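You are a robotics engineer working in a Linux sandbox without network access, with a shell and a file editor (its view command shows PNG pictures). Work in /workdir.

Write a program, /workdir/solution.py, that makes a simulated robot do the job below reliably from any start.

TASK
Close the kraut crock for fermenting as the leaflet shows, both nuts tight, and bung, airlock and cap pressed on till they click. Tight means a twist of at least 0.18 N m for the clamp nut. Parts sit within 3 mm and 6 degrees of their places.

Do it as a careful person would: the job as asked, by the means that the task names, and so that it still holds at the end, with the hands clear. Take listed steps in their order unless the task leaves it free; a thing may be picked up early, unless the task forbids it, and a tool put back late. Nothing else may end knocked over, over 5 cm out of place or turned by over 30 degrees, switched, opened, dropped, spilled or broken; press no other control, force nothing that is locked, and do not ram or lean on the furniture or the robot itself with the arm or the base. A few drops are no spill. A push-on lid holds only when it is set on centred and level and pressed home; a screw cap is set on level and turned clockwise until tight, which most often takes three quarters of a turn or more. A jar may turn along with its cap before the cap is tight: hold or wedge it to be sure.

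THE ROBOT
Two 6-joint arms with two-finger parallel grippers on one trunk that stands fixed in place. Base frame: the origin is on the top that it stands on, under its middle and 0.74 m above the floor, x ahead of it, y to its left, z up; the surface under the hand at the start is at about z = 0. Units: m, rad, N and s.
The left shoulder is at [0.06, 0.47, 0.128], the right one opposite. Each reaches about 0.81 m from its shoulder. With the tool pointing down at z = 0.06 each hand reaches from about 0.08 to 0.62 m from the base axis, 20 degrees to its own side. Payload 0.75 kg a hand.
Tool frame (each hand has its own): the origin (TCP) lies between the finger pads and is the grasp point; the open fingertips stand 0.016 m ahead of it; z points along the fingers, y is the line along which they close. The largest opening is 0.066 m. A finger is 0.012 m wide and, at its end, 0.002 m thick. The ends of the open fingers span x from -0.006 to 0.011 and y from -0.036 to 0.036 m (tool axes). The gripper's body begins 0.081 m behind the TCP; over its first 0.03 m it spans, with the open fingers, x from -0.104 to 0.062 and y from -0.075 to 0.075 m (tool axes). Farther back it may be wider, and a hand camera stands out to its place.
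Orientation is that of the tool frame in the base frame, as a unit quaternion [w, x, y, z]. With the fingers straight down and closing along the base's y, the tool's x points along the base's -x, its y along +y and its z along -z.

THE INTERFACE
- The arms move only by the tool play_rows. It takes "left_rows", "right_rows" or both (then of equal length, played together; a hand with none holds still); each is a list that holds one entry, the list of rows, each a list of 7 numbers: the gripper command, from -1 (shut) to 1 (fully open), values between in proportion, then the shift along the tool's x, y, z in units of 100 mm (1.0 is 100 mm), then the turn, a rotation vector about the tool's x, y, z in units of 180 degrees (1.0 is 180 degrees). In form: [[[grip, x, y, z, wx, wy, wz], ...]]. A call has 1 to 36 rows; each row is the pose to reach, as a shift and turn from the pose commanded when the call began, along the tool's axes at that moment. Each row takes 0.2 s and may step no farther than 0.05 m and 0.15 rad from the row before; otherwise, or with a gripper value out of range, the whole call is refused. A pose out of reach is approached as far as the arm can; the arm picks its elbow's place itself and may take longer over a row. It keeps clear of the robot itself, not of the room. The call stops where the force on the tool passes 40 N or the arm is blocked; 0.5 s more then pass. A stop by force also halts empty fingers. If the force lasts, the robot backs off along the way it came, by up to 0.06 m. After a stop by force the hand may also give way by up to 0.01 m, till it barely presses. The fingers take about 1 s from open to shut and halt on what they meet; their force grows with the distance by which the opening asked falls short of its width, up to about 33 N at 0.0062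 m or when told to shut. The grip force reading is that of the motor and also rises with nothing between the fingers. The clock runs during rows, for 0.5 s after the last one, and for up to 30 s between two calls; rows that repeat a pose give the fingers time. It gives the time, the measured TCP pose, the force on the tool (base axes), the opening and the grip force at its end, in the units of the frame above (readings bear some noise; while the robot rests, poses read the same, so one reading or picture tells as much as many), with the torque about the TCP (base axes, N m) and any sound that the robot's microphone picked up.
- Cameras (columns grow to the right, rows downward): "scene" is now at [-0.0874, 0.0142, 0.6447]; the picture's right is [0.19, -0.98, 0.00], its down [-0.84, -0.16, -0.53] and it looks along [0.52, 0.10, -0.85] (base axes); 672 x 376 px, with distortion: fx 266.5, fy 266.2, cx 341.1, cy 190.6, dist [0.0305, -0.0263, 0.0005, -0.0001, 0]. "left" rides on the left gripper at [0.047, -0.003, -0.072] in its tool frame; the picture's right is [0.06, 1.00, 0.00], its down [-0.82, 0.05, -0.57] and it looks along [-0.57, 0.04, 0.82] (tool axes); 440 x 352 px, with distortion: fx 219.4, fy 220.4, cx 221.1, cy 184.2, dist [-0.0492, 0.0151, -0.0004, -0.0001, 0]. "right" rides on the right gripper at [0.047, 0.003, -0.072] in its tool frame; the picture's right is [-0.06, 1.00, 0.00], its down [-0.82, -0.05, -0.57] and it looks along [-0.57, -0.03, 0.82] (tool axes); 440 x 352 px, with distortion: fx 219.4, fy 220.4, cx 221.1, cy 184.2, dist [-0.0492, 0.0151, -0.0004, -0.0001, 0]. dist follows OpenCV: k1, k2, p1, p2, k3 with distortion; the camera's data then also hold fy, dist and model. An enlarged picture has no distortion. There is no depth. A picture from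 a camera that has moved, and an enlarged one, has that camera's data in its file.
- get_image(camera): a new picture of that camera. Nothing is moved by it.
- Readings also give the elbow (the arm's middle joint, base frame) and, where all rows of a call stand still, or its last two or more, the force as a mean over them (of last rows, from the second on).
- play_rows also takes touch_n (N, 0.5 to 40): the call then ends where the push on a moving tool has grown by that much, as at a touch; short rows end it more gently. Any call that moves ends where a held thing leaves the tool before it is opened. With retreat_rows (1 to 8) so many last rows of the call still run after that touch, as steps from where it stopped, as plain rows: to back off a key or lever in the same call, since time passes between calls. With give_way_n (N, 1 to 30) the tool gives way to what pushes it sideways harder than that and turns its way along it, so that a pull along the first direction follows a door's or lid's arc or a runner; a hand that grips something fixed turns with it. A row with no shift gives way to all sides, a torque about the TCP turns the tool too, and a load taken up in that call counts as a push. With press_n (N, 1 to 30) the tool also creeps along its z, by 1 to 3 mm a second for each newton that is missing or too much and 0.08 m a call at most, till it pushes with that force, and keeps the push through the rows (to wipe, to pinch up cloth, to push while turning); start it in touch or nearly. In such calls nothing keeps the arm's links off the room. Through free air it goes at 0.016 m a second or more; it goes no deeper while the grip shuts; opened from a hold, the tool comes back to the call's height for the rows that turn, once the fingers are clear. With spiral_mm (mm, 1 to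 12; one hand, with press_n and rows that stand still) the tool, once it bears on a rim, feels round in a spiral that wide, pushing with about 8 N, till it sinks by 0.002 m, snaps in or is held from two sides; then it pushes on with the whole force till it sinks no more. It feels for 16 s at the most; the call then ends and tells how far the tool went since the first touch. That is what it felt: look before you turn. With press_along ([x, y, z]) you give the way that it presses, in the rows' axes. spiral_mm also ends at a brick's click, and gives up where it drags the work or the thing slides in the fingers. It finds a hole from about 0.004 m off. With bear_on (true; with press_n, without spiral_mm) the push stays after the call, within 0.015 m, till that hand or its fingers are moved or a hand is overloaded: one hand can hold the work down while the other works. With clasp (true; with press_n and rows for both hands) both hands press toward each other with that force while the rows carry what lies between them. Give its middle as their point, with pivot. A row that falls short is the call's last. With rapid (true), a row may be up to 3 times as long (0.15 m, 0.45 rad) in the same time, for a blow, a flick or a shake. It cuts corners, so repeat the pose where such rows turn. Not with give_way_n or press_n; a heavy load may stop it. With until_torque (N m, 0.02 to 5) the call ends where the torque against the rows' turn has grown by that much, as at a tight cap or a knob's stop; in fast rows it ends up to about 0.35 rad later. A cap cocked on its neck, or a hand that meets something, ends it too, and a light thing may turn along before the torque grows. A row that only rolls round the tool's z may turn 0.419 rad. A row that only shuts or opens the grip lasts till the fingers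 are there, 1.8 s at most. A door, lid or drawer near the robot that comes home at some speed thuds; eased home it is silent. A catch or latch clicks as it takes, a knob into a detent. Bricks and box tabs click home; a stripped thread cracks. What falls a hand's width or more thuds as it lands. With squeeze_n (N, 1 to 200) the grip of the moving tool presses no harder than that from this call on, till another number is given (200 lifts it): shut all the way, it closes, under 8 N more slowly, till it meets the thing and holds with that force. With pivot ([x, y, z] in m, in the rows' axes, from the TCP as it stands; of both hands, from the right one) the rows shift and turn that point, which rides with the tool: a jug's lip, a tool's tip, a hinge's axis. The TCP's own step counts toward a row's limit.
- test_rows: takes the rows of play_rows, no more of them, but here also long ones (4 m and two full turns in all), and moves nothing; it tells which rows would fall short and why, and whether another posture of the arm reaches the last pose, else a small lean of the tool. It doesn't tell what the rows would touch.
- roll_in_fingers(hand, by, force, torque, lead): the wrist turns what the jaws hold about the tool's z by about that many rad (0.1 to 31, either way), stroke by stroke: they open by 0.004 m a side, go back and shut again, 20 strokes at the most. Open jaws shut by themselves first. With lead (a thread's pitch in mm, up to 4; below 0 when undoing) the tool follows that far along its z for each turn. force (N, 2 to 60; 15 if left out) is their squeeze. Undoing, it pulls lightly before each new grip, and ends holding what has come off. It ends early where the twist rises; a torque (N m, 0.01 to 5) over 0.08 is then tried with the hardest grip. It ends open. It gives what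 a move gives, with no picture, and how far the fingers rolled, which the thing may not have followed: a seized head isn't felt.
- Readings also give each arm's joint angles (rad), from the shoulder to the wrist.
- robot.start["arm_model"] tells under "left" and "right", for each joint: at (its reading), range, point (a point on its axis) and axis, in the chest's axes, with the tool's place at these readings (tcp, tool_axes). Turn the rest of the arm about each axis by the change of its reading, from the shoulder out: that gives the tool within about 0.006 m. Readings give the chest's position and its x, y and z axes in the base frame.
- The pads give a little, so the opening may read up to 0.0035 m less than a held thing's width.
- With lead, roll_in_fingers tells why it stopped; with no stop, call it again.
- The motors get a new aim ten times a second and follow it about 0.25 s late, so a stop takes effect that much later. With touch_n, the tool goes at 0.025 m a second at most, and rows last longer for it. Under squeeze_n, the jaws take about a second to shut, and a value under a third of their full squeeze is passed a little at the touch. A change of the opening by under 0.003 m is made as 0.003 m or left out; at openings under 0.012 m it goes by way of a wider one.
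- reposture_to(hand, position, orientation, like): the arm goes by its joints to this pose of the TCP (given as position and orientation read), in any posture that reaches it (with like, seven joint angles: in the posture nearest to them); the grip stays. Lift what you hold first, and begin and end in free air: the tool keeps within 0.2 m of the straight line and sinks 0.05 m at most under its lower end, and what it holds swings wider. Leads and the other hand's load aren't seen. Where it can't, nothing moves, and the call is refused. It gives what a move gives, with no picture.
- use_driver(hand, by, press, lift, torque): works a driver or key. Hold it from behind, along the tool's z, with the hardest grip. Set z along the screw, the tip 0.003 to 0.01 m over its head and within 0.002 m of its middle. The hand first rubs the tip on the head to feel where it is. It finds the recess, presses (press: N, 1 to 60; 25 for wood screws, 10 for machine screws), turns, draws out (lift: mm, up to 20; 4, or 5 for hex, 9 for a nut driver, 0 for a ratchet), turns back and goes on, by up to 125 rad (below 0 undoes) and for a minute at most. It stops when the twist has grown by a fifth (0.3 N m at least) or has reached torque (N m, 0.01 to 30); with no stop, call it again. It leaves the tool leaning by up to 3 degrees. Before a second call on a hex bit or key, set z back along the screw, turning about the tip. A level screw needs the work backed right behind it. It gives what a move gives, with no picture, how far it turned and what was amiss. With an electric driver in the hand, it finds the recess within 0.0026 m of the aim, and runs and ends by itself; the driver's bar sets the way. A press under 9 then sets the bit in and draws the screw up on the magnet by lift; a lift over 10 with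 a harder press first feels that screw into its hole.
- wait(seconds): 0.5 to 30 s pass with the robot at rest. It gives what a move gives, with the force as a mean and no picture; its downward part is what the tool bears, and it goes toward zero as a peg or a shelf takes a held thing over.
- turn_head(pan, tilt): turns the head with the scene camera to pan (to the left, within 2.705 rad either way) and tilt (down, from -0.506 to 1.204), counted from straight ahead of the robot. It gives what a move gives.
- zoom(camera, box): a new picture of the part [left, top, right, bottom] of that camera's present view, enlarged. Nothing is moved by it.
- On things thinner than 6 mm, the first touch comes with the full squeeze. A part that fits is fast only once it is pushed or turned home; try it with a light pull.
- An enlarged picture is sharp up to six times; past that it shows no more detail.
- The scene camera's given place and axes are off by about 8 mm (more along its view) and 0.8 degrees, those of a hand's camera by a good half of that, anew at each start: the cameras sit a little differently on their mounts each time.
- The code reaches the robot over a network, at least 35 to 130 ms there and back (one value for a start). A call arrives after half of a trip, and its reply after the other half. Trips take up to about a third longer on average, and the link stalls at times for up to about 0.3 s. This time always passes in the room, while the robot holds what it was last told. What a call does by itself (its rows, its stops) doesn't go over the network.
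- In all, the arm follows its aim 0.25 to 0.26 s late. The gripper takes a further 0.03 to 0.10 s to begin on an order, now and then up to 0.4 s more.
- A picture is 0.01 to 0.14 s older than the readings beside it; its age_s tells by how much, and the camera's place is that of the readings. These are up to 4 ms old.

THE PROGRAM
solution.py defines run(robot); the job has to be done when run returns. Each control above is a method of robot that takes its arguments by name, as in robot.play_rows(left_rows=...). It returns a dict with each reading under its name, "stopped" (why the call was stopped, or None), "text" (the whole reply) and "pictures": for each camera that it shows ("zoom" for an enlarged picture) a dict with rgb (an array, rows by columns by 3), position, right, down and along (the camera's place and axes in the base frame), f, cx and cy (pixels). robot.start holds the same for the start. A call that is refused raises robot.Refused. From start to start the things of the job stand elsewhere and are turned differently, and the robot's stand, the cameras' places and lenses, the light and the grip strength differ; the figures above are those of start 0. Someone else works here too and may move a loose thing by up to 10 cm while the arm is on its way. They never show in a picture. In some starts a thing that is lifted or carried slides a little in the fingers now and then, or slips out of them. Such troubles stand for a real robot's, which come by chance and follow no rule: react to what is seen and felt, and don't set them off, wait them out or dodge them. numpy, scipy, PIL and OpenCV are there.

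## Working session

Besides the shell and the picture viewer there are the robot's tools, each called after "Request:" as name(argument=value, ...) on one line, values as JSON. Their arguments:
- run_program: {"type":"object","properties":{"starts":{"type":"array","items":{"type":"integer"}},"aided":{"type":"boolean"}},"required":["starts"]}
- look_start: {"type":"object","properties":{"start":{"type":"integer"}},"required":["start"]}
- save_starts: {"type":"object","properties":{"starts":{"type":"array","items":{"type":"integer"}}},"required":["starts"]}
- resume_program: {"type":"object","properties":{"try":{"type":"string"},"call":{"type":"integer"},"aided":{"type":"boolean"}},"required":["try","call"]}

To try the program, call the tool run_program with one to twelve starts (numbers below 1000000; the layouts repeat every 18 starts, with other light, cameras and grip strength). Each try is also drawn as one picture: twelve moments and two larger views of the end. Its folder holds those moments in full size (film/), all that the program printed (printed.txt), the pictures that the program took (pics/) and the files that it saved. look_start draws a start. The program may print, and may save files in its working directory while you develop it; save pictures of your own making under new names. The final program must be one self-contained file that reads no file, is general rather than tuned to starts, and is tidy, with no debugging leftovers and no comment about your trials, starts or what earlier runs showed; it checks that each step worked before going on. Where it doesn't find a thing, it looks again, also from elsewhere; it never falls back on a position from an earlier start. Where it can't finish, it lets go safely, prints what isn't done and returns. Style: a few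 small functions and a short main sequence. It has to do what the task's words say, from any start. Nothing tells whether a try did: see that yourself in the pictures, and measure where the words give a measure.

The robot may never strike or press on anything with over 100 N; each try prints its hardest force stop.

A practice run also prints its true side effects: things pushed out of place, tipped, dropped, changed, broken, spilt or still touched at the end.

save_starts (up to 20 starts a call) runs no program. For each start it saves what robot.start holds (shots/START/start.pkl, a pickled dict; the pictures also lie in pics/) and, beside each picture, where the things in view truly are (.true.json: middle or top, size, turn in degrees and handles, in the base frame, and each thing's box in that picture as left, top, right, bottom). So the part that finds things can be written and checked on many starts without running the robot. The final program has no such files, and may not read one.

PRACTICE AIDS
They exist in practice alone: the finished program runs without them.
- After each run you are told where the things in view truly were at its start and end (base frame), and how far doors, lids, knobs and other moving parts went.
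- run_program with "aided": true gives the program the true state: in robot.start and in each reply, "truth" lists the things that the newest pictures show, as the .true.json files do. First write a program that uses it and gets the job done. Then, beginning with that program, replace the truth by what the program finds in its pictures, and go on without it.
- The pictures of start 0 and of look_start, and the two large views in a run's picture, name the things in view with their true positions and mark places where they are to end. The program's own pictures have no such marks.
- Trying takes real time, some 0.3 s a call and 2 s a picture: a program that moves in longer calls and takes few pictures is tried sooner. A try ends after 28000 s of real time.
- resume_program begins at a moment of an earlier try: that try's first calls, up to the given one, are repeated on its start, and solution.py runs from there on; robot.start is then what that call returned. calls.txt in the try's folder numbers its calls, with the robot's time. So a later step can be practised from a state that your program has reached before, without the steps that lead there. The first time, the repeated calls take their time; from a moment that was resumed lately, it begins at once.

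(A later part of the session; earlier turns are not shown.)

```bash
cd /workdir && cat src/d_parts.py src/e_arm.py
```

```text
# ---------------------------------------------------------------- the parts and where they are

# Colour against the table's: log red/green, log blue/green, log brightness; then the tolerance of each.
COLOURS = {
    'crock': (0.47, -0.47, -0.80, 0.20, 0.22, 0.35), 'holder': (0.44, -0.55, -0.50, 0.12, 0.15, 0.35),
    'lid': (0.35, -0.52, -0.05, 0.12, 0.16, 0.35), 'grid': (0.13, -0.12, 0.45, 0.09, 0.09, 0.32),
    'stone': (0.14, -0.14, -0.10, 0.09, 0.09, 0.50), 'seal': (0.95, -0.45, -0.55, 0.40, 0.22, 0.60),
    'nut': (-0.42, 0.42, -0.45, 0.27, 0.25, 0.60), 'bung': (0.13, -0.07, -0.95, 0.16, 0.16, 0.50),
    'cup': (0.05, -0.075, 0.27, 0.05, 0.05, 0.25), 'bell': (1.30, -0.15, -0.65, 0.40, 0.20, 0.55),
    'cap': (0.33, -1.50, -0.25, 0.22, 0.60, 0.50),
}
TABLE = (0, 0, -0.2, 0.07, 0.07, 0.45)
CELL = 0.003
AREA = np.dstack(np.meshgrid(np.arange(-0.1, 0.7, CELL), np.arange(-0.58, 0.7, CELL), indexing='ij'))
OPEN_TABLE = (norm(AREA) > 0.075) & ((AREA[..., 0] > 0.08) | (abs(AREA[..., 1]) < 0.36))
LID_TOP = 0.1347
LYING = {'cup': 16.5, 'bell': 10.75, 'nut': 13.95, 'bung': 13.3}


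@dataclass(eq=False)
class Part:
    """Its pose is None while it is held or not found. In the hand, it was gripped as planned and lies as in_hand."""
    kind: str
    pose: np.ndarray = None
    in_hand: np.ndarray = None
    planned: np.ndarray = None
    not_at: tuple = ()
    at_crock: bool = False
    sunk: bool = False
    jammed: bool = False
    fitted: bool = False
    misses: int = 0
    turns: float = 0

    @property
    def shape(self):
        return SUNK_STONE if self.sunk else SHAPES[self.kind]

    @property
    def least_quality(self):
        """The fit from which it counts as seen; the clear cup shows few edges."""
        return 0.42 if self.kind == 'cup' else 0.53

    def forget(self):
        self.not_at, self.pose, self.sunk, self.fitted = (*self.not_at, self.middle), None, False, False

    @property
    def body(self):
        return self.shape, self.pose

    @property
    def middle(self):
        return apply(self.pose, self.shape.middle)

    def stand_at(self, middle):
        self.pose = frame(middle, (0, 0, np.arctan2(self.pose[1, 0], self.pose[0, 0]))) @ frame(-self.shape.middle)

    def rests(self, position, step=5):
        """The ways in which it can lie on the table with its middle over a position, in groups."""
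        middle = self.shape.middle
        turns = spin('z', np.arange(0, 180 if self.kind in ('crock', 'lid') else 360, step) * DEG)
        ways = [(np.eye(4)[None] if self.kind not in ('crock', 'holder', 'lid', 'stone') else turns, middle[2])]
        if self.kind in LYING:
            ways.append((turns[::2] @ spin('y', np.pi / 2), LYING[self.kind] * MM))
        return [frame((*position[:2], height)) @ turned @ frame(-middle) for turned, height in ways]


def askew(pose):
    """A pose, and the same tipped over a little in many ways."""
    return [pose @ frame(turn=(x * DEG, y * DEG, 0)) for x, y in itertools.product((0, -5, 5, -11, 11, -18, 18), repeat=2)]


def best_turn(picture, bodies, widest):
    """The turn about the first body's axis at which lugs, ears and nuts fit best; the round middle is left out."""
    shape, axis = bodies[0]
    turns = axis @ spin('z', np.arange(-widest, widest + 1, 3) * DEG) @ inv(axis)
    return turns[search(picture.with_hidden([(DRUM, axis @ up(2 * shape.middle[2]))]),
                        [[(shape, turn @ pose) for shape, pose in bodies] for turn in turns], 6)[0]]


def locate(picture, part, groups, reach, sigma):
    """The best fit of a part from groups of poses, and its quality. What lies on its side is tried end for end."""
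    tried = [measure_one(picture, part.shape, poses, reach, sigma) for poses in groups]
    pose = max(tried, key=lambda found: found[1])[0]
    if 1 < tilt(pose) < 2.1:
        waist = np.array([0, 0, 0.0384]) if part.kind == 'cup' else part.shape.middle
        swapped = pose @ frame(waist) @ spin('y', np.pi) @ frame(-waist)
        tried.append(measure_one(picture, part.shape, [swapped], reach, sigma))
    elif part.kind in ('crock', 'lid'):
        tried.append(measure_one(picture, part.shape, [best_turn(picture, [(part.shape, pose)], 90) @ pose], 0.004, sigma))
    return max(tried, key=lambda found: found[1])


def tints(picture):
    """Each pixel's colour against that of the table round it, as in COLOURS."""
    r, g, b = np.log(cv2.GaussianBlur(picture.rgb.astype(np.float32), (0, 0), 0.8) + 10).transpose(2, 0, 1)
    colour = np.dstack([r - g, b - g, (r + g + b) / 3])
    ground = picture.on_level(np.dstack(np.meshgrid(*map(np.arange, picture.size))), 0)
    bare = (norm((ground[..., :2] - (0.25, 0.05)) / (0.35, 0.55)) < 1) & (picture.screen > 8)
    if not bare.any():
        return colour * np.nan
    usual = np.median(colour[bare], 0)
    table = (abs(colour - usual) < (0.06, 0.06, 0.4)).all(2).astype(np.float32)[..., None]
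    near = cv2.blur(np.dstack([(colour - usual) * table, table]), (91, 91))
    return colour - usual - near[..., :3] / (near[..., 3:] + 0.02)


def coloured(picture, part):
    """The pixels that have the part's colour, in light or shade."""
    colour = np.array(COLOURS[part.kind])
    return (abs(tints(picture) - colour[:3]) < colour[3:] * (1.3, 1.3, 3)).all(2)


def has_colour(picture, part, pose):
    """Whether the part's colour shows where it would be in a pose."""
    alike = coloured(picture, part)[picture.depths([(part.shape, pose)]) < np.minimum(picture.screen + 0.004, 8)]
    return alike.sum() > 0.4 * len(alike) + 30


def from_above(pictures, colour, height):
    """Map over AREA of where the pictures show a colour, and of where they see at all."""
    points = np.dstack([AREA, AREA[..., 0] * 0 + height])
    alike, seen = np.zeros((2, *AREA.shape[:2]), np.float32)
    for picture in pictures:
        if picture.tints is None:
            picture.tints = tints(picture)
        uv = picture.pixels(np.eye(4), points)[0]
        shown = (sample(picture.screen, uv) > 8) & ((uv > 0) & (uv < picture.size)).all(2)
        alike += shown * sample((abs(picture.tints - colour[:3]) < colour[3:]).all(2).astype(np.float32), uv)
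        seen += shown
    return alike / np.maximum(seen, 1), seen > 0


def sightings(part, pictures):
    """Places where a patch of the part's colour and size lies on the table, the likeliest first."""
    shape = part.shape
    alike, seen = from_above(pictures, COLOURS[part.kind], shape.middle[2])
    other = np.maximum(alike, seen - from_above(pictures, TABLE, shape.middle[2])[0])
    span = int(shape.radius * 1.5 / CELL) + 5
    r = np.hypot(*np.mgrid[-span:span + 1, -span:span + 1]) * CELL / (shape.radius + CELL)
    ring = (r > 1.15) & (r <= r[0, span])
    area = shape.area / (3 if part.kind == 'cup' else 1)
    score = np.minimum(cv2.filter2D(alike, -1, (r < 1) * (1 - 0.3 * r * r)) * CELL ** 2 / area, 1.2)
    score *= np.maximum(0, 1 - 1.3 * cv2.filter2D(other, -1, ring / ring.sum())) ** 2 * OPEN_TABLE
    for _ in range(3):
        if score.max() < 0.12:
            return
        distance = norm(AREA - AREA[np.unravel_index(score.argmax(), score.shape)])
        score[distance < max(shape.radius, 0.03)] = 0
        yield np.r_[np.average(AREA[distance < shape.radius], 0, alike[distance < shape.radius] + 1e-6), shape.middle[2]]


class Bench:
    """All that is known about the things on the table."""

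    def __init__(self, head, arms):
        self.head, self.arms, self.sounds = head, arms, arms[0].sounds
        kinds = 'leaflet crock holder lid grid seal stone stone cap bell nut nut bung cup'
        self.parts = [Part(kind) for kind in kinds.split()]
        self.crock = self.named('crock')[0]
        self.fixtures = [(POST, np.eye(4))] + [(ARM_BASE, frame(arm.shoulder * (1, 1, 0))) for arm in arms]

    def named(self, *kinds):
        return [part for kind in kinds for part in self.parts if part.kind == kind]

    def known(self, but=()):
        return [part for part in self.parts if part.pose is not None and part not in but]

    def bodies(self, but=()):
        return self.fixtures + [part.body for part in self.known(but)]

    def assembly(self, but=None):
        """The crock and the parts that show on it."""
        hidden = [but] + self.named('grid', 'stone') * self.named('lid')[0].fitted
        return [self.crock] + [part for part in self.parts if part.fitted and part not in hidden]

    def loose(self):
        return [part for part in self.parts if not part.fitted and part.kind in HANDLES]

    def clicked(self):
        """Whether more push fits were heard going home than coming loose."""
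        return self.sounds.count('snap') > self.sounds.count('pop')

    def move_crock(self, motion):
        for part in self.known(self.named('leaflet')):
            if part.middle[2] > 0.06:
                part.pose = motion @ part.pose

    def find_leaflet(self, doubt):
        """The leaflet stands somewhere at the back, facing the robot; doubt is that of the table's height in mm."""
        picture, leaflet = self.head.whole(), self.named('leaflet')[0]
        picture.hide_behind(self.bodies([leaflet]), 2)
        groups = [[frame((x, y, 0), (0, 0, yaw * DEG)) for y in (0, -0.15, 0.15) for yaw in range(-105, -74, 3)]
                  for x in (0.58, 0.65, 0.72)]
        pose, quality = locate(picture, leaflet, groups, 0.1, spread([60, 60, doubt], [doubt / 8, doubt / 8, 5]))
        if quality > 0.5:
            leaflet.pose = pose

    def identify(self, part, camera, position, doubt):
        """Looks closely at a position, and takes the part's pose from there if its outline fits."""
        picture = camera.close_up(position, part.shape.radius + 0.015)
        if camera in self.arms:
            camera.masked(picture)
        picture.hide_behind(self.bodies([part]), 2)
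        sigma = spread([30, 30, doubt], [doubt / 8, doubt / 8, 6])
        pose, quality = locate(picture, part, part.rests(position), 0.012 + part.shape.radius / 4, sigma)
        uv = picture.pixels(pose, part.shape.cloud)[0]
        if quality > part.least_quality and ((uv > 0) & (uv < picture.size)).all(1).mean() > 0.7:
            part.pose, part.at_crock = pose, False
            return True
        return False

    def spot(self, camera, parts, doubt=2.0, pictures=None):
        """Looks for those of the parts that have no pose."""
        missing = [part for part in parts if part.pose is None and part.kind in COLOURS]
        if missing:
            pictures = pictures or camera.overview()
            for picture in pictures:
                picture.hide_behind(self.bodies())
        for part in missing:
            places = [place for place in sightings(part, pictures)
                      if camera is not self.head or all(norm(place - wrong) > 0.02 for wrong in part.not_at)]
            if any(self.identify(part, camera, place, doubt) for place in places):
                for picture in pictures:
                    picture.hide_behind([part.body])

    def crock_motion(self, picture, parts, reach, widest):
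        """How the crock has slid and turned (by up to some degrees) in a picture, and the fit's quality."""
        def slid(motion, reach):
            poses, quality = measure(picture, [[(part.shape, motion @ part.pose) for part in parts]],
                                     motion @ self.crock.pose @ up(0.13), reach,
                                     spread([reach / MM, reach / MM, 0.05], [0.005, 0.005, 3]))
            return poses[0] @ inv(self.crock.pose), quality

        motion, quality = slid(np.eye(4), reach)
        turn = best_turn(picture, [(part.shape, motion @ part.pose) for part in parts], widest) if widest else np.eye(4)
        return (motion, quality) if turn[0, 0] > 0.9999 else max((motion, quality), slid(turn @ motion, 0.006), key=lambda f: f[1])

    def follow_crock(self):
        """Measures the crock, with all that is on it, from the head; searches round about if it has moved."""
        for reach in (0.012, 0.11, 0.012):
            picture = self.head.close_up(apply(self.crock.pose, np.array([0, 0, 0.1])), 0.09 + reach)
            motion, quality = self.crock_motion(picture, self.assembly(), reach, 90)
            if quality > 0.5 or reach > 0.1:
                self.move_crock(motion)
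            if quality > 0.5 and reach < 0.1:
                return
        raise Trouble('the crock is not to be seen')

    def find_on_crock(self, part, place):
        """Looks from the head for a part at or near its place on the crock, or where its colour shows on the lid."""
        picture, (lid,) = self.head.close_up(apply(self.crock.pose, np.array([0, 0, 0.14])), 0.11), self.named('lid')
        picture.hide_behind([other.body for other in self.assembly(but=part)], 1)
        groups = [[place], askew(place @ up(0.004))]
        if lid.fitted:
            on_lid = picture.depths([lid.body]) < np.minimum(picture.screen + 0.003, 8)
            patch = cv2.blur(np.float32(coloured(picture, part) & on_lid), (15, 15))
            spot = picture.on_level(np.array(cv2.minMaxLoc(patch)[3], float), LID_TOP + part.shape.middle[2])
            groups += [up(LID_TOP) @ poses for poses in part.rests(spot)] * int(patch.max() > 0.7)
        pose, quality = locate(picture, part, groups, 0.012, spread([8, 8, 1], [2, 2, 5]))
        if quality > {'stone': 0.6}.get(part.kind, 0.4) and (part.kind == 'cup' or has_colour(picture, part, pose)):
            part.pose = pose

    def refresh(self):
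        """Forgets loose parts where the head sees bare table, and looks for all that are missing."""
        pictures = self.head.overview()
        bare = from_above(pictures, TABLE, 0.005)[0]
        for part in self.loose():
            if part.pose is not None and part.middle[2] < 0.06:
                i, j = np.rint((apply(part.pose, part.shape.cloud)[:, :2] - AREA[0, 0]) / CELL).astype(int).T
                if bare[i.clip(0, len(bare) - 1), j.clip(0, bare.shape[1] - 1)].mean() > 0.8:
                    part.pose = None
        self.spot(self.head, self.loose(), pictures=pictures)

    def level(self):
        """Corrects the head camera's height and tilt so that the large things stand upright on z = 0."""
        rows = [np.eye(3, 4) / (0.015, 0.014, 0.014, 1)]
        for part in self.known(self.named('leaflet')):
            rows.append(np.r_[1, part.middle[:2], part.pose[2, 3]] * part.shape.radius / 0.06 / MM)
            rows.append(np.c_[np.eye(2, 3, 1), -part.pose[:2, 2]] * part.shape.radius / 0.1 / (0.4 * DEG))
        height, along_x, along_y = least_squares(lambda p: np.vstack(rows) @ np.r_[p, -1], np.zeros(3), loss='soft_l1').x
        correction = frame((0, 0, -height), (-along_y, along_x, 0))
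        self.head.correction = correction @ self.head.correction
        for part in self.known():
            eye, middle = self.head.viewpoint[:3, 3], apply(correction, part.middle)
            part.stand_at(eye + (middle - eye) * (part.shape.middle[2] - eye[2]) / (middle[2] - eye[2]))

    def take_stock(self):
        """Levels the head camera by the large things, then looks for the rest."""
        large = self.named('crock', 'holder', 'lid', 'grid')
        self.find_leaflet(12)
        self.spot(self.head, large, doubt=12)
        self.level()
        for part in large:
            if part.pose is not None:
                self.identify(part, self.head, part.middle, 6)
        self.level()
        self.find_leaflet(3)
        self.spot(self.head, self.parts)
# ---------------------------------------------------------------- the arms

STICTION = np.array([2.5, 18, 6, 4, 6, 4]) / 1000
DITHER = np.array([5, 0, 12, 8, 12, 8]) / 1000
SAG = np.array([0, -10, -6, 0, 0, 0]) / 1000
SAG_WHEN_STRETCHED = np.array([0, -23, 0, 0, 0, 0]) / 1000
STIFFNESS = np.array([200, 150, 280, 120, 120, 13])
WIDEST = 0.066


def pointing(position, yaw=0.0, lean=0.0, toward=None):
    """Tool pose that points down, leaning so that the fingers point toward an azimuth."""
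    toward = yaw if toward is None else toward
    return frame(position) @ spin('z', toward) @ spin('y', -lean) @ spin('z', yaw - toward) @ spin('y', np.pi)


class Arm(Camera):
    """Joint angles q are those read by the motors; poses are true ones, as far as calibrated."""

    def __init__(self, robot, side, sounds):
        self.robot, self.side, self.sign, self.sounds = robot, side, 1 if side == 'left' else -1, sounds
        model = robot.start['arm_model'][side]
        shoulder, elbow, wrist, tcp = np.array([*(model['point'][j] for j in (1, 3, 5)), model['tcp']])
        self.shoulder = shoulder + robot.start['chest position']
        self.upper, self.fore, self.hand = norm(elbow - shoulder), norm(wrist - elbow), norm(tcp - wrist)
        self.crook = np.arccos((elbow - shoulder)[2] / self.upper) - model['at'][1]
        self.low, self.high = np.array([[-1.32, -1.7, 0.72, -2.2, 0.3, -2.92], [1.32, 1.17, 2.95, 2.2, 2.12, 2.92]])
        self.errors, self.mount_error, self.sightings = np.zeros(18), np.zeros(6), []
        self.read(robot.start)
        self.lens = Picture(robot.start['pictures'][side], None)
        self.mount = inv(self.forward(self.q)) @ camera_pose(robot.start['pictures'][side])
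        self.aim, self.sag, self.grip, self.load = self.q, np.zeros(6), 1.0, None
        self.troubled, self.failures, self.trim = False, [], np.eye(4)

    def forearm(self, q):
        return (frame(self.shoulder) @ spin('z', q[..., 0]) @ spin('y', q[..., 1] + self.crook) @ up(self.upper)
                @ spin('y', q[..., 2] - self.crook))

    def forward(self, q):
        return (self.forearm(q) @ up(self.fore) @ spin('z', q[..., 3]) @ spin('y', q[..., 4]) @ spin('z', q[..., 5])
                @ up(self.hand))

    def inverse(self, pose, least_bend=0.0):
        x, y, z = np.moveaxis(pose[..., :3, 3] - self.hand * pose[..., :3, 2] - self.shoulder, -1, 0)
        cosine = (x * x + y * y + z * z - self.upper ** 2 - self.fore ** 2) / (2 * self.upper * self.fore)
        swing, bend = np.arctan2(y, x), np.arccos(np.clip(cosine, -1, np.cos(least_bend)))
        lift = np.arctan2(np.hypot(x, y), z) - np.arctan2(self.fore * np.sin(bend), self.upper + self.fore * np.cos(bend))
        r = spin('y', -lift - bend) @ spin('z', -swing) @ pose
        return np.stack([swing, lift - self.crook, bend + self.crook, np.arctan2(r[..., 1, 2], r[..., 0, 2]),
                         tilt(r), np.arctan2(r[..., 2, 1], -r[..., 2, 0])], -1)

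    def tool_at(self, q, errors=None):
        errors = self.errors if errors is None else errors
        return self.trim @ nudge(errors[6:12]) @ self.forward(q + errors[:6])

    def camera_at(self, q, errors=None):
        errors = self.errors if errors is None else errors
        return self.tool_at(q, errors) @ nudge_about(self.mount[:3, 3], errors[12:]) @ self.mount

    def joints_for(self, pose):
        return self.inverse(inv(self.trim @ nudge(self.errors[6:12])) @ pose, 0.35 + self.errors[2]) - self.errors[:6]

    def slack(self, q):
        """How far the joints are inside their useful range."""
        return np.minimum(q - self.low, self.high - q).min(-1)

    def holding(self, q):
        """The aim that holds the joints at q against gravity."""
        return q + SAG + SAG_WHEN_STRETCHED * np.sin(q[..., 1:2] + self.crook) + self.sag

    def learn_sag(self, error):
        self.sag = np.clip(self.sag + error, -0.015, 0.015)

    @property
    def tool(self):
        return self.tool_at(self.q)

    def read(self, reply):
        w, x, y, z = reply[self.side + '_orientation']
        self.q = self.inverse(frame(reply[self.side + '_position'], Rotation.from_quat([x, y, z, w]).as_rotvec()))
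        self.opening, self.reply = reply[self.side + '_grip_width'], reply
        self.sounds += re.findall('snap|pop', str(reply.get('heard')))

    def rows(self, path, start):
        steps = twist(inv(self.forward(start)) @ self.forward(np.array(path))) * np.repeat([10, 1 / np.pi], 3)
        for before, turn in zip(steps[:-1, 3:], steps[1:, 3:]):
            if norm(turn - before) > 1:
                turn -= 2 * unit(turn)
        return {self.side + '_rows': [[[self.grip, *step] for step in steps.tolist()]]}

    def play(self, path, **options):
        """Plays joint aims as rows. Tells whether they all ran; any stop but one on torque is trouble."""
        path = self.between([self.aim, *path])
        for first in range(0, len(path), 20):
            piece = path[first:first + 20]
            self.read(self.robot.play_rows(**self.rows(piece, self.aim), **options))
            stop = self.reply['stopped']
            self.aim = self.q if stop else piece[-1]
            if stop and 'torque grew' in stop:
                return False
            if stop or abs(self.aim - self.q).max() > 0.2 or "robot's body" in self.reply['text']:
                self.anchor(self.holding(self.q))
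                raise Trouble(f'the arm was held up: {stop or "it fell short"}')
        return True

    def between(self, waypoints, pace=1.0):
        """Joint aims through the waypoints, close enough to be rows."""
        path = []
        for a, b in zip(waypoints, waypoints[1:]):
            poses = self.forward(np.linspace(a, b, 9))
            steps = twist(inv(poses[:-1]) @ poses[1:])
            count = 8 * max(norm(steps[:, :3]).max() / 0.04, norm(steps[:, 3:]).max() / 0.13) / pace
            path += list(np.linspace(a, b, int(count) + 2)[1:])
        return path

    def can_follow(self, waypoints):
        """Asks the robot whether this way keeps clear of its own body."""
        path = self.between(waypoints)
        path = path[::-1][::len(path) // 30 + 1][::-1]
        return 'every row is in reach' in self.robot.test_rows(**self.rows(path, self.aim))['text']

    def anchor(self, aim):
        """Commands an aim close by outright, so that later rows count from a known pose."""
        pose = self.forward(aim)
        with contextlib.suppress(self.robot.Refused):
            self.read(self.robot.reposture_to(hand=self.side, position=pose[:3, 3].tolist(),
                                              orientation=np.roll(Rotation.from_matrix(pose[:3, :3]).as_quat(), 1).tolist(),
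                                              like=list(self.reply[self.side + '_joint angles'])))
            self.aim = aim

    def follow(self, path, free=True, **options):
        """Takes the joints along a path, drawing each against its friction; in free air it learns their sag."""
        path = np.array([self.q, *path])
        ways, mark = np.zeros_like(path), self.q
        for i, q in enumerate(path[1:], 1):
            moved = abs(q - mark) > 0.002
            ways[i], mark = np.where(moved, np.sign(q - mark), ways[i - 1]), np.where(moved, q, mark)
        aims = (self.holding(path) + STICTION * ways)[1:]
        done = self.play([*aims, aims[-1]], **options)
        if done and free:
            self.learn_sag(0.5 * (path[-1] - self.q) * abs(ways[-1]))
        return done

    def line(self, goal, step=0.01, **options):
        """Takes the tool straight to a pose."""
        start = self.tool
        way = twist(inv(start) @ goal)
        count = int(max(norm(way[:3]) / step, norm(way[3:]) / 0.08)) + 1
        return self.follow(self.joints_for(start @ nudge(np.outer(np.arange(1, count + 1) / count, way))), **options)

    def shoulder_still(self, goal):
        """Joints that reach the goal's position with the shoulder, the stickiest joint, left where it is."""
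        q = self.joints_for(goal)
        slopes = twist(inv(goal) @ self.tool_at(q + np.eye(6) * 1e-4)).T * 1e4 / spread(0.2, 0.6)[:, None]
        lag = self.q[1] - q[1]
        return q + np.insert(np.linalg.lstsq(np.delete(slopes, 1, 1), -slopes[:, 1] * lag, None)[0], 1, lag)

    def settle(self, goal, within=0.5, point=(0, 0, 0)):
        """Brings a point of the tool within some mm of its goal, shaking the joints free of their friction."""
        for _ in range(3):
            if abs(self.joints_for(goal)[1] - self.q[1]) > 0.009:
                self.line(goal)
        for attempt in range(5):
            error = apply(goal, np.array(point)) - apply(self.tool, np.array(point))
            if norm(error * (1, 1, 0.4)) < within * MM and norm(twist(inv(goal) @ self.tool)[3:]) < 0.03:
                return
            q = self.shoulder_still(goal)
            aim = frame(apply(goal, np.array(point)) - apply(self.tool_at(q), np.array(point))) @ goal
            q = self.shoulder_still(aim)
            if attempt:
                self.learn_sag(0.6 * (self.shoulder_still(frame(error) @ aim) - q))
            self.play([self.holding(q) + DITHER * share for share in (*(-0.82) ** np.arange(13), 0, 0)])

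    def swung(self, pose, height):
        """The pose as the shoulder alone would lift it by a height."""
        return self.tool_at(self.joints_for(pose) - np.eye(6)[1] * height / norm((pose[:3, 3] - self.shoulder)[:2]))

    def lower(self, depth):
        """Lets the tool down, or till it bears lightly, by the shoulder alone: the other joints stay as settled."""
        lever = norm((self.tool[:3, 3] - self.shoulder)[:2])
        goal = self.q[1] + depth / lever
        for _ in range(30):
            level, left = self.holding(self.q)[1] + STICTION[1], goal - self.q[1]
            aim = level + min(left, 0.016)
            if left < 0.0005 / lever or self.aim[1] > level + min(0.024, 0.008 + 0.036 * lever):
                return
            lifts = np.linspace(self.aim[1], max(aim, self.aim[1] + np.clip(left, 0.003, 0.008)), 4)[[1, 2, 3, 3]]
            try:
                self.play([np.r_[self.aim[0], lift, self.aim[2:]] for lift in lifts])
            except Trouble:
                return

    def come_down(self, goal, within, point=(0, 0, 0)):
        self.settle(self.swung(goal, 0.003), within, point)
        self.lower(apply(self.tool, np.array(point))[2] - apply(goal, np.array(point))[2])

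    def relax(self):
        self.play([self.holding(self.q)] * 2)

    def press(self, goal, force, point):
        """Aims at a pose and so far beyond it that a point of the tool presses straight down with a force."""
        q = self.joints_for(goal)
        heights = (self.tool_at(q + np.eye(7, 6, -1) * 1e-4) @ np.r_[point, 1])[:, 2]
        torques = force * (heights[0] - heights[1:]) * 1e4
        aim = self.holding(q) + torques / STIFFNESS + STICTION * np.tanh(torques)
        self.play(([] if force else self.between([self.aim, aim], 0.1)) + [aim] * 3)

    def open(self, width):
        self.grip = float(np.clip(2 * width / WIDEST - 1, -1, 1))
        self.play([self.aim])

    def close(self, force):
        self.grip = -1.0
        self.play([self.aim], squeeze_n=force)

    @property
    def viewpoint(self):
        return self.camera_at(self.q)

    def shoot(self, box):
        return Picture(self.robot.zoom(camera=self.side, box=box)['pictures']['zoom'], self.viewpoint)

    def masked(self, picture):
        picture.hide_behind(fingers(FINGERS, self.tool, self.opening))
        return picture

    def overview(self):
        return [self.masked(self.whole())]

    def calibrate_mount(self):
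        """Finds how the camera sits, from the fingers' outlines at two openings."""
        views = []
        for self.grip in (0.0, 1.0):
            self.play([self.aim])
            views.append((self.whole(), self.tool, self.opening))
        result = fit([view[0] for view in views],
                     lambda x: [fingers(FINGER_TIPS, tool @ inv(nudge_about(self.mount[:3, 3], x)), opening)
                                for _, tool, opening in views], spread(4, 0.4), (14, 10, 6, 4, 2, 2))
        self.errors[12:] = self.mount_error = result.x

    def calibrate_joints(self, picture, landmarks):
        """Adds where the landmarks show the camera to be, and solves for the joints' offsets anew."""
        def seen_from(x):
            return [(shape, picture.pose @ inv(picture.pose @ nudge(x)) @ pose) for shape, pose in landmarks]

        rolls = np.outer(np.arange(-8, 9, 2) * DEG, np.eye(6)[5])
        best, (du, dv) = search(picture, [seen_from(x) for x in rolls], 42 if len(self.sightings) < 3 else 14)
        start = rolls[best] + np.array([0, 0, 0, dv, -du, 0]) * 0.85 / picture.f
        result = fit([picture], lambda x: [seen_from(x)], spread(15, 4), (12, 10, 8, 5, 3, 2, 2), start)
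        if result.quality() < 0.5 or result.matched.sum() < 60:
            return
        weights = np.linalg.cholesky(inv(9 * result.covariance + np.diag(spread(0.7, 0.2) ** 2))).T
        self.sightings.append((self.q, inv(picture.pose @ nudge(result.x)), weights))
        qs, measured, weights = map(np.array, zip(*self.sightings))
        prior, sigma = np.r_[np.zeros(12), self.mount_error], np.r_[[2 * DEG] * 6, spread([10, 10, 2], [0.3, 0.3, 1]), spread(1, 0.3)]

        def misfit(errors):
            seen = weights @ twist(measured @ self.camera_at(qs, errors))[..., None]
            return np.r_[seen.ravel(), (errors - prior) / sigma]

        self.errors = least_squares(misfit, self.errors, x_scale=sigma, loss='soft_l1', f_scale=2).x
```

```bash
cd /workdir && cat src/f_plan.py src/g_handling.py
```

```text
# ---------------------------------------------------------------- planning

@dataclass
class Handle:
    """Where a part is gripped (mm, its own frame), how wide it reads there, and how far the fingers open."""
    point: tuple
    width: float
    opening: float
    force: float = 30


HANDLES = {
    'grid': Handle((0, 0, 25), 12.6, 28), 'stone': Handle((0, 28, 25), 14.9, 23),
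    'seal': Handle((0, 62, 7), 7.8, 20), 'lid': Handle((0, 0, 19.5), 43.1, 60),
    'nut': Handle((0, 0, 9), 26.7, 42), 'bung': Handle((0, 0, 20), 26.6, 44, 12),
    'cup': Handle((0, 0, 48), 31.9, 48), 'bell': Handle((0, 0, 28.5), 21, 34), 'cap': Handle((0, 0, 8), 38.9, 54),
}
PAD = np.array([0.0025, 0, 0.011])
ROUND = spin('z', np.arange(0, 360, 10) * DEG)
HOVER = 0.045
REGRIP = 0.7
SIDE_WALL = -0.575
STEEPEST = 51 * DEG


def grasps(kind):
    """Tool poses in the part's frame."""
    turns = {'stone': ROUND, 'lid': ROUND, 'seal': ROUND[::18]}.get(kind, ROUND[:1])
    leans = np.arange(-140, 141, 5 if kind == 'cup' else 10) if kind in LYING else np.arange(-50, 51, 10)
    tools = turns[:, None] @ spin('y', np.pi - leans * DEG) @ frame(-PAD)
    return frame(np.array(HANDLES[kind].point) * MM) @ tools.reshape(-1, 4, 4)


def twins(kind, pose):
    """The poses in which the part looks the same."""
    return pose @ {'stone': ROUND[:1], 'lid': ROUND[::18]}.get(kind, ROUND)


def misfit(part, pose, seated):
    """How far a pose lies aside from and above the seated one (mm), and how far it is turned (degrees)."""
    middle = frame(part.shape.middle)
    errors = twist(inv(twins(part.kind, seated) @ middle) @ pose @ middle) / spread(1, 1)
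    error = errors[norm(errors[:, 3:]).argmin()]
    return norm(error[:2]), error[2], norm(error[3:] if part.kind in ('stone', 'lid') else error[3:5])


def cloud(*skins):
    return np.vstack([skin.reshape(-1, 3) for skin in skins]) * MM


TIP_CLOUD = cloud(loft(oblong(-12, 16, 1, 18, -22), oblong(-2, 8.5, 0, 2, 16), step=6))
KNUCKLE_CLOUD = cloud(loft(oblong(-24, 30, 2, 27, -68), oblong(-18, 23, 2, 25, -36), step=14))
BODY_CLOUD = cloud(block(-30, 30, 75, -110, -70, 16), block(36, 62, 16, -110, -63, 12),
                   block(-115, -30, 28, -135, -82, 16), block(-40, 40, 40, -240, -110, 22))


class Terrain:
    """Height maps of the things on the table, swollen by a few margins."""
    CORNER, STEP, MARGINS = np.array([-0.3, -0.9]), 0.002, (0, 0.002, 0.008, 0.018)

    def __init__(self, bodies):
        quads = np.vstack([apply(pose, shape.quads[shape.normals @ pose[2, :3] > 0.01]) for shape, pose in bodies])
        heights, tops = np.zeros((620, 900), np.float32), quads[..., 2].max(1)
        outlines = self.cells(quads)[..., ::-1].astype(np.int32)
        for i in np.argsort(tops):
            cv2.fillConvexPoly(heights, np.ascontiguousarray(outlines[i]), tops[i])
        heights[:, :self.cells(np.array([0, SIDE_WALL]))[1]] = 1
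        self.maps = [cv2.dilate(heights + (heights > 0) * np.float32(margin),
                                cv2.getStructuringElement(cv2.MORPH_ELLIPSE, (2 * round(margin / self.STEP) + 1,) * 2))
                     for margin in self.MARGINS]

    def cells(self, points):
        return np.rint((points[..., :2] - self.CORNER) / self.STEP).astype(int).clip(0, (619, 899))

    def crowding(self, poses, points, costs, sag=0.0):
        """For each pose, the cost of the tightest margin that one of the points breaks."""
        moved = points @ poses[:, :3, :3].transpose(0, 2, 1) + poses[:, None, :3, 3]
        i, j = self.cells(moved).transpose(2, 0, 1)
        return np.max([(moved[..., 2] - sag < heights[i, j]).any(1) * cost for heights, cost in zip(self.maps, costs)], 0)

    def cost(self, arm, q, openings, load=None):
        """How closely postures come to things; 100 or more is a collision."""
        tools = arm.tool_at(q)
        tips, knuckles = (np.vstack([(points + (0, opening / 2, 0)) * (1, side, 1) for side in (1, -1) for opening in openings])
                          for points in (TIP_CLOUD, KNUCKLE_CLOUD))
        cost = self.crowding(tools, tips, (100, 1.5, 0.3, 0.05))
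        cost += self.crowding(tools, np.vstack([knuckles, BODY_CLOUD]), (100, 100, 5, 0.4), 0.008)
        cost += self.crowding(arm.forearm(q), cloud(block(-30, 30, 30, 60, 300, 30)), (100, 100, 5, 0.4), 0.01)
        return cost if load is None else cost + self.crowding(tools, load, (100, 100, 1, 0.2), 0.005)


def reach_costs(arm, tools, terrain, handle, hover):
    """The cost of working at each tool pose, coming from hover above it; infinite where it can't be done.

    Poses like those in which the present step has already failed cost more.
    """
    cost, lean = np.full(tools.shape[:-2], np.inf), np.pi - tilt(tools)
    usable = (lean < STEEPEST) & (abs(tools[..., 2, 1]) < 0.36)
    if usable.any():
        q, above = (arm.joints_for(up(height) @ tools[usable]) for height in (0.002, hover))
        slack = np.minimum(arm.slack(q), arm.slack(above))
        stretch = np.maximum(1 - np.minimum(q, above)[:, 2], 0)
        costs = np.where(slack > 0, 3 * lean[usable] ** 2 + 3 * np.maximum(0.15 - slack, 0) + 0.03 * abs(q[:, 5])
                         + 6 * tools[usable][:, 2, 1] ** 2 + 30 * stretch ** 2, np.inf)
        for failure in arm.failures:
            costs += 2 * np.exp(-norm(twist(inv(failure) @ tools[usable]) / spread(70, 30)) ** 2)
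        costs[slack > 0] += terrain.cost(arm, q[slack > 0], (handle.width * MM, handle.opening * MM)) if (slack > 0).any() else 0
        cost[usable] = np.where(costs < 100, costs, np.inf)
    return cost


def cheapest(costs, task):
    if not np.isfinite(costs).any():
        raise Trouble(f'no room to {task}')
    return np.unravel_index(costs.argmin(), costs.shape)


@dataclass
class Target:
    """The poses that a part may be let go at, from how high it comes down, and an eye that is to see it there."""
    poses: np.ndarray
    hover: float = HOVER
    eye: np.ndarray = None

    def costs(self, arm, tools, terrain, handle):
        costs = reach_costs(arm, tools, terrain, handle, self.hover)
        if self.eye is None:
            return costs
        hand = tools[..., :3, 3] - 0.11 * tools[..., :3, 2] - self.eye
        return 2 * costs + np.exp(-(norm(np.cross(hand, unit(self.poses[0, :3, 3] - self.eye))) / 0.06) ** 2)


@dataclass
class Move:
    cost: float
    arm: Arm
    grasp: np.ndarray
    target: Target


class Planner:
    """Chooses the arm and grasp that take a part to its target, by way of the table if need be."""

    def __init__(self, bench, part, ignoring=()):
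        self.arms, self.part, self.terrain = bench.arms, part, Terrain(bench.bodies([part, *ignoring]))
        self.grasps, self.handle = grasps(part.kind), HANDLES[part.kind]

    def costs(self, target):
        """Indexed by arm, pose and grasp."""
        tools = target.poses[:, None] @ self.grasps
        return np.array([target.costs(arm, tools, self.terrain, self.handle) for arm in self.arms])

    def free_spots(self, tilts):
        """Targets on the table with room round them, those nearest to both arms first."""
        spots = np.array([(x, y) for x in np.arange(0.17, 0.47, 0.03) for y in np.arange(-0.3, 0.31, 0.03)])
        for spot in spots[np.argsort(norm((spots - (0.28, 0)) * (1, 1.3)))]:
            poses = np.vstack(self.part.rests(spot, 15 if self.part.kind in LYING else 45))
            poses = poses[np.isin(np.rint(tilt(poses) / DEG), tilts)]
            for pose in poses[self.terrain.crowding(up(0.001) @ poses, self.part.shape.cloud, (1, 1, 1, 1)) == 0]:
                yield Target(twins(self.part.kind, pose))

    def spot_for_load(self, arm):
        """A target on the table for the held part; one that hangs askew may be stood on its edge to fall flat."""
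        part, spots = self.part, list(itertools.islice(self.free_spots((0, 90)), 150))
        for askew, spot in itertools.product((0, 20, -20, 40, -40), spots):
            tools = spot.poses @ inv(part.in_hand) @ nudge_about(PAD, np.eye(6)[4] * askew * DEG)
            tools = up(-np.array([apply(tool @ part.in_hand, part.shape.cloud)[:, 2].min() for tool in tools])) @ tools
            if spot.costs(arm, tools, self.terrain, self.handle).min() < 3:
                return Target(tools @ part.in_hand)
        raise Trouble(f'no place to put the {part.kind} down')

    def picking(self):
        return self.costs(Target(twins(self.part.kind, self.part.pose)))

    def can_pick(self):
        return np.isfinite(self.picking).any()

    def move(self, target, placing, later=0.0):
        """The best move to a target, given the costs of placing by arm and grasp, and of what has to follow."""
        total = self.picking + placing[:, None]
        arm, twin, grasp = np.unravel_index(total.argmin(), total.shape)
        return Move(total.min() + later, self.arms[arm], twins(self.part.kind, np.eye(4))[twin] @ self.grasps[grasp], target)

    def table_moves(self):
        """Moves to free spots, each with the costs of gripping the part there."""
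        for spot in self.free_spots([90 if self.part.kind == 'cup' or tilt(self.part.pose) > 2 else 0]):
            resting = self.costs(spot).min(1)
            yield self.move(spot, resting), resting

    def first_move(self, target):
        ending = self.costs(target).min(1)
        best, least = self.move(target, ending), self.picking.min() + ending.min() + REGRIP
        for count, (move, resting) in enumerate(self.table_moves()):
            if best.cost < least + 0.3 + count * 0.02 or np.isinf(least):
                break
            move.cost += min((resting + ending).min(), 30) + REGRIP
            best = min(best, move, key=lambda m: m.cost)
        if not np.isfinite(best.cost):
            raise Trouble(f'no way to move the {self.part.kind}')
        return best


def raised(arm, q, height, shift):
    """A posture above q, drawn in toward the shoulder as far as that takes."""
    tool = arm.tool_at(q)
    tool = frame((*shift, max(0, height - tool[2, 3]))) @ tool
    wrist = apply(tool, np.array([0, 0, -arm.hand])) - arm.shoulder
    excess = max(0, norm(wrist[:2]) - np.sqrt(max(0.575 ** 2 - wrist[2] ** 2, 0.01)))
    return arm.joints_for(frame(-excess * unit(wrist * (1, 1, 0))) @ tool).clip(arm.low, arm.high)


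def travel(bench, arm, goal):
    """Takes the arm to a posture by the clearest of many ways over the things."""
    held = arm.load
    terrain = Terrain(bench.bodies([held]))
    load = apply(held.in_hand, held.shape.cloud[::len(held.shape.cloud) // 250 + 1]) if held else None
    random, ways = np.random.default_rng(0), [[arm.q, goal]]
    for height, scatter in itertools.product(np.arange(0.1, 0.37, 0.03), (0, 0.03, 0.06)):
        ways.append([arm.q, *[raised(arm, q, height, random.normal(size=2) * scatter) for q in (arm.q, goal)], goal])

    def cost(way):
        path = np.array(arm.between(way, 0.4))
        costs = terrain.cost(arm, path, [arm.opening], load)
        return np.where(costs < 100, costs, 1e4).sum() + len(path) * 0.01

    for way in sorted(ways, key=cost)[:6]:
        if cost(way) < 1e4 and arm.can_follow(way):
            arm.follow(arm.between(way, 0.65 if held else 0.8))
            return
    raise Trouble('no clear way for the arm')


# ---------------------------------------------------------------- picking up and putting down

CLEAR_VIEW = 50


def holds(arm, part):
    return 0.55 < arm.opening / MM / HANDLES[part.kind].width < 1.3


def measure_load(arm, picture=None):
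    """Measures how the held part sits in the fingers."""
    part, pads = arm.load, arm.tool @ frame(PAD)
    if not holds(arm, part):
        raise Trouble(f'the {part.kind} has slipped out')
    picture = picture or arm.masked(arm.close_up(apply(arm.tool @ part.in_hand, part.shape.middle), part.shape.radius))
    fits = [(0.4, part.in_hand)]
    for angles, reach, sway, doubt in (([0], 0.005, 0.3, 0), ([0, -4, 4, -8, 8], 0.004, 1, 0.08), ([0, *range(-78, 79, 12)], 0.012, 1, 0.18)):
        if max(quality for quality, _ in fits) < 0.9 - doubt:
            poses = [pads @ spin('y', angle * DEG) @ frame(-PAD) @ part.in_hand for angle in angles]
            pose, quality = measure_one(picture, part.shape, poses, reach, spread([3, 0.5, 3], sway * np.array([1.5, 4, 3])), pads)
            fits.append((quality - doubt, inv(arm.tool) @ pose))
        if part.kind == 'bung':
            break
    part.in_hand = max(fits, key=lambda found: found[0])[1]


def park(bench, arms):
    for arm in arms:
        if abs(arm.q - parking(arm)).max() > 0.1:
            travel(bench, arm, parking(arm))
            arm.anchor(arm.aim)
        arm.trim = np.eye(4)


def approach(bench, arm, pose, opening):
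    """Takes one empty hand to a pose, with the other out of the way."""
    park(bench, [other for other in bench.arms if other is not arm])
    arm.open(opening * MM)
    travel(bench, arm, arm.joints_for(pose))


def confirm(bench, arm, part):
    """Measures a part from the hand above it. It is trouble if it lies otherwise than the grip was planned for."""
    picture = arm.masked(arm.close_up(part.middle, part.shape.radius + 0.015))
    picture.hide_behind(bench.bodies([part]), 2)
    expected, on_table = part.pose, part.middle[2] < 0.06
    sigma = spread([10, 10, 2], [0.5, 0.5, 5] if on_table else [3, 3, 5])
    pose, quality = locate(picture, part, [[expected]], 0.012, sigma)
    if quality < 0.75:
        other, rival = locate(picture, part, part.rests(part.middle) if on_table else [askew(expected)], 0.018, sigma)
        pose, quality = (other, rival) if rival > quality + 0.1 else (pose, quality)
    if quality < (part.least_quality if on_table else 0.4):
        part.forget()
        bench.spot(arm, [part])
        raise Trouble(f'the {part.kind} is not where it was')
    part.pose = pose
    if misfit(part, pose, expected)[2] > 15:
        raise Trouble(f'the {part.kind} lies otherwise than it seemed')


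def pick(bench, part, move):
    arm, handle = move.arm, HANDLES[part.kind]
    approach(bench, arm, up(HOVER) @ part.pose @ move.grasp, CLEAR_VIEW if part.sunk else handle.opening)
    confirm(bench, arm, part)
    arm.open(handle.opening * MM)
    goal = up(-1.5 * MM * min(part.misses, 2)) @ part.pose @ move.grasp
    arm.line(up(0.025) @ goal)
    arm.line(up(0.005) @ goal)
    arm.come_down(goal, 1.0)
    arm.relax()
    arm.close(handle.force)
    if abs(arm.opening / MM - handle.width) > 2 + part.misses / 2:
        part.misses += 1
        raise Trouble(f'missed the {part.kind}')
    aside = apply(inv(arm.tool) @ goal, PAD)[1]
    part.in_hand, part.planned = frame((0, -aside, 0)) @ inv(arm.tool) @ part.pose, inv(move.grasp)
    part.pose, part.not_at, part.misses, arm.load = None, (), 0, part
    part.fitted = part.sunk = part.jammed = False
    arm.line(up(HOVER) @ arm.tool)
    measure_load(arm)


def carry(bench, arm, target):
    """Takes the held part over the target; gives the index of the pose chosen there."""
    part, terrain = arm.load, Terrain(bench.bodies())
    as_planned = all(np.less(misfit(part, part.in_hand, part.planned), (5, 5, 7)))
    tools = target.poses @ inv(np.array([part.in_hand, part.planned][:1 + as_planned]))[:, None]
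    costs = target.costs(arm, tools, terrain, HANDLES[part.kind]) + 50 * np.arange(len(tools))[:, None]
    best = cheapest(costs, f'set the {part.kind} down as it is held')
    travel(bench, arm, arm.joints_for(up(target.hover) @ tools[best]))
    return best[1]


def let_go(arm):
    arm.relax()
    part, arm.load = arm.load, None
    part.pose = arm.tool @ part.in_hand
    arm.open(HANDLES[part.kind].opening * MM)
    arm.line(up(HOVER) @ arm.tool)


def put_down(bench, arm, target):
    part = arm.load
    part.at_crock = part.sunk = False
    pose = target.poses[carry(bench, arm, target)]
    measure_load(arm)
    arm.line(up(0.008) @ pose @ inv(part.in_hand))
    arm.come_down(up(0.003) @ pose @ inv(part.in_hand), 1.5)
    arm.lower(0.006)
    let_go(arm)
    part.pose = pose


def make_room(bench, part):
    """Sets aside the nearest of the loose parts that keep the hands from a part."""
    others = [other for other in bench.loose() if other is not part and other.pose is not None]
    others.sort(key=lambda other: norm(other.middle - part.middle) - other.shape.radius)
    for other in others[:3] * int(Planner(bench, part, others[:3]).can_pick()):
        for move, _ in itertools.islice(Planner(bench, other).table_moves(), 60):
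            if move.cost < 20 and norm(move.target.poses[0, :3, 3] - part.middle) > 0.15:
                pick(bench, other, move)
                return put_down(bench, move.arm, move.target)
    part.forget()
    raise Trouble(f'no way to grip the {part.kind} where it seems to be')


def fetch(bench, part, target):
    """Gets the part into a hand that can take it to the target."""
    for _ in range(6):
        planner = Planner(bench, part)
        if not planner.can_pick():
            make_room(bench, part)
            continue
        move = planner.first_move(target)
        pick(bench, part, move)
        if move.target is target:
            return move.arm
        put_down(bench, move.arm, move.target)
    raise Trouble(f'no grip found for the {part.kind}')


def empty_hand(bench, arm):
    """Draws a hand back after trouble, and sets what it still holds on the table."""
    part = arm.load
    if part:
        arm.close(HANDLES[part.kind].force)
    if part and not holds(arm, part):
        arm.load = None
    if not arm.load and arm.grip == -1:
        arm.open(arm.opening + 0.008)
    if arm.tool[2, 3] < 0.24:
        arm.follow(np.linspace(arm.q, raised(arm, arm.q, arm.tool[2, 3] + 0.05, (0, 0)), 6))
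    if arm.load:
        put_down(bench, arm, Planner(bench, part).spot_for_load(arm))


def clear_hands(bench):
    for arm in bench.arms:
        if arm.load or arm.troubled:
            empty_hand(bench, arm)
        arm.troubled = False
    park(bench, bench.arms)
```

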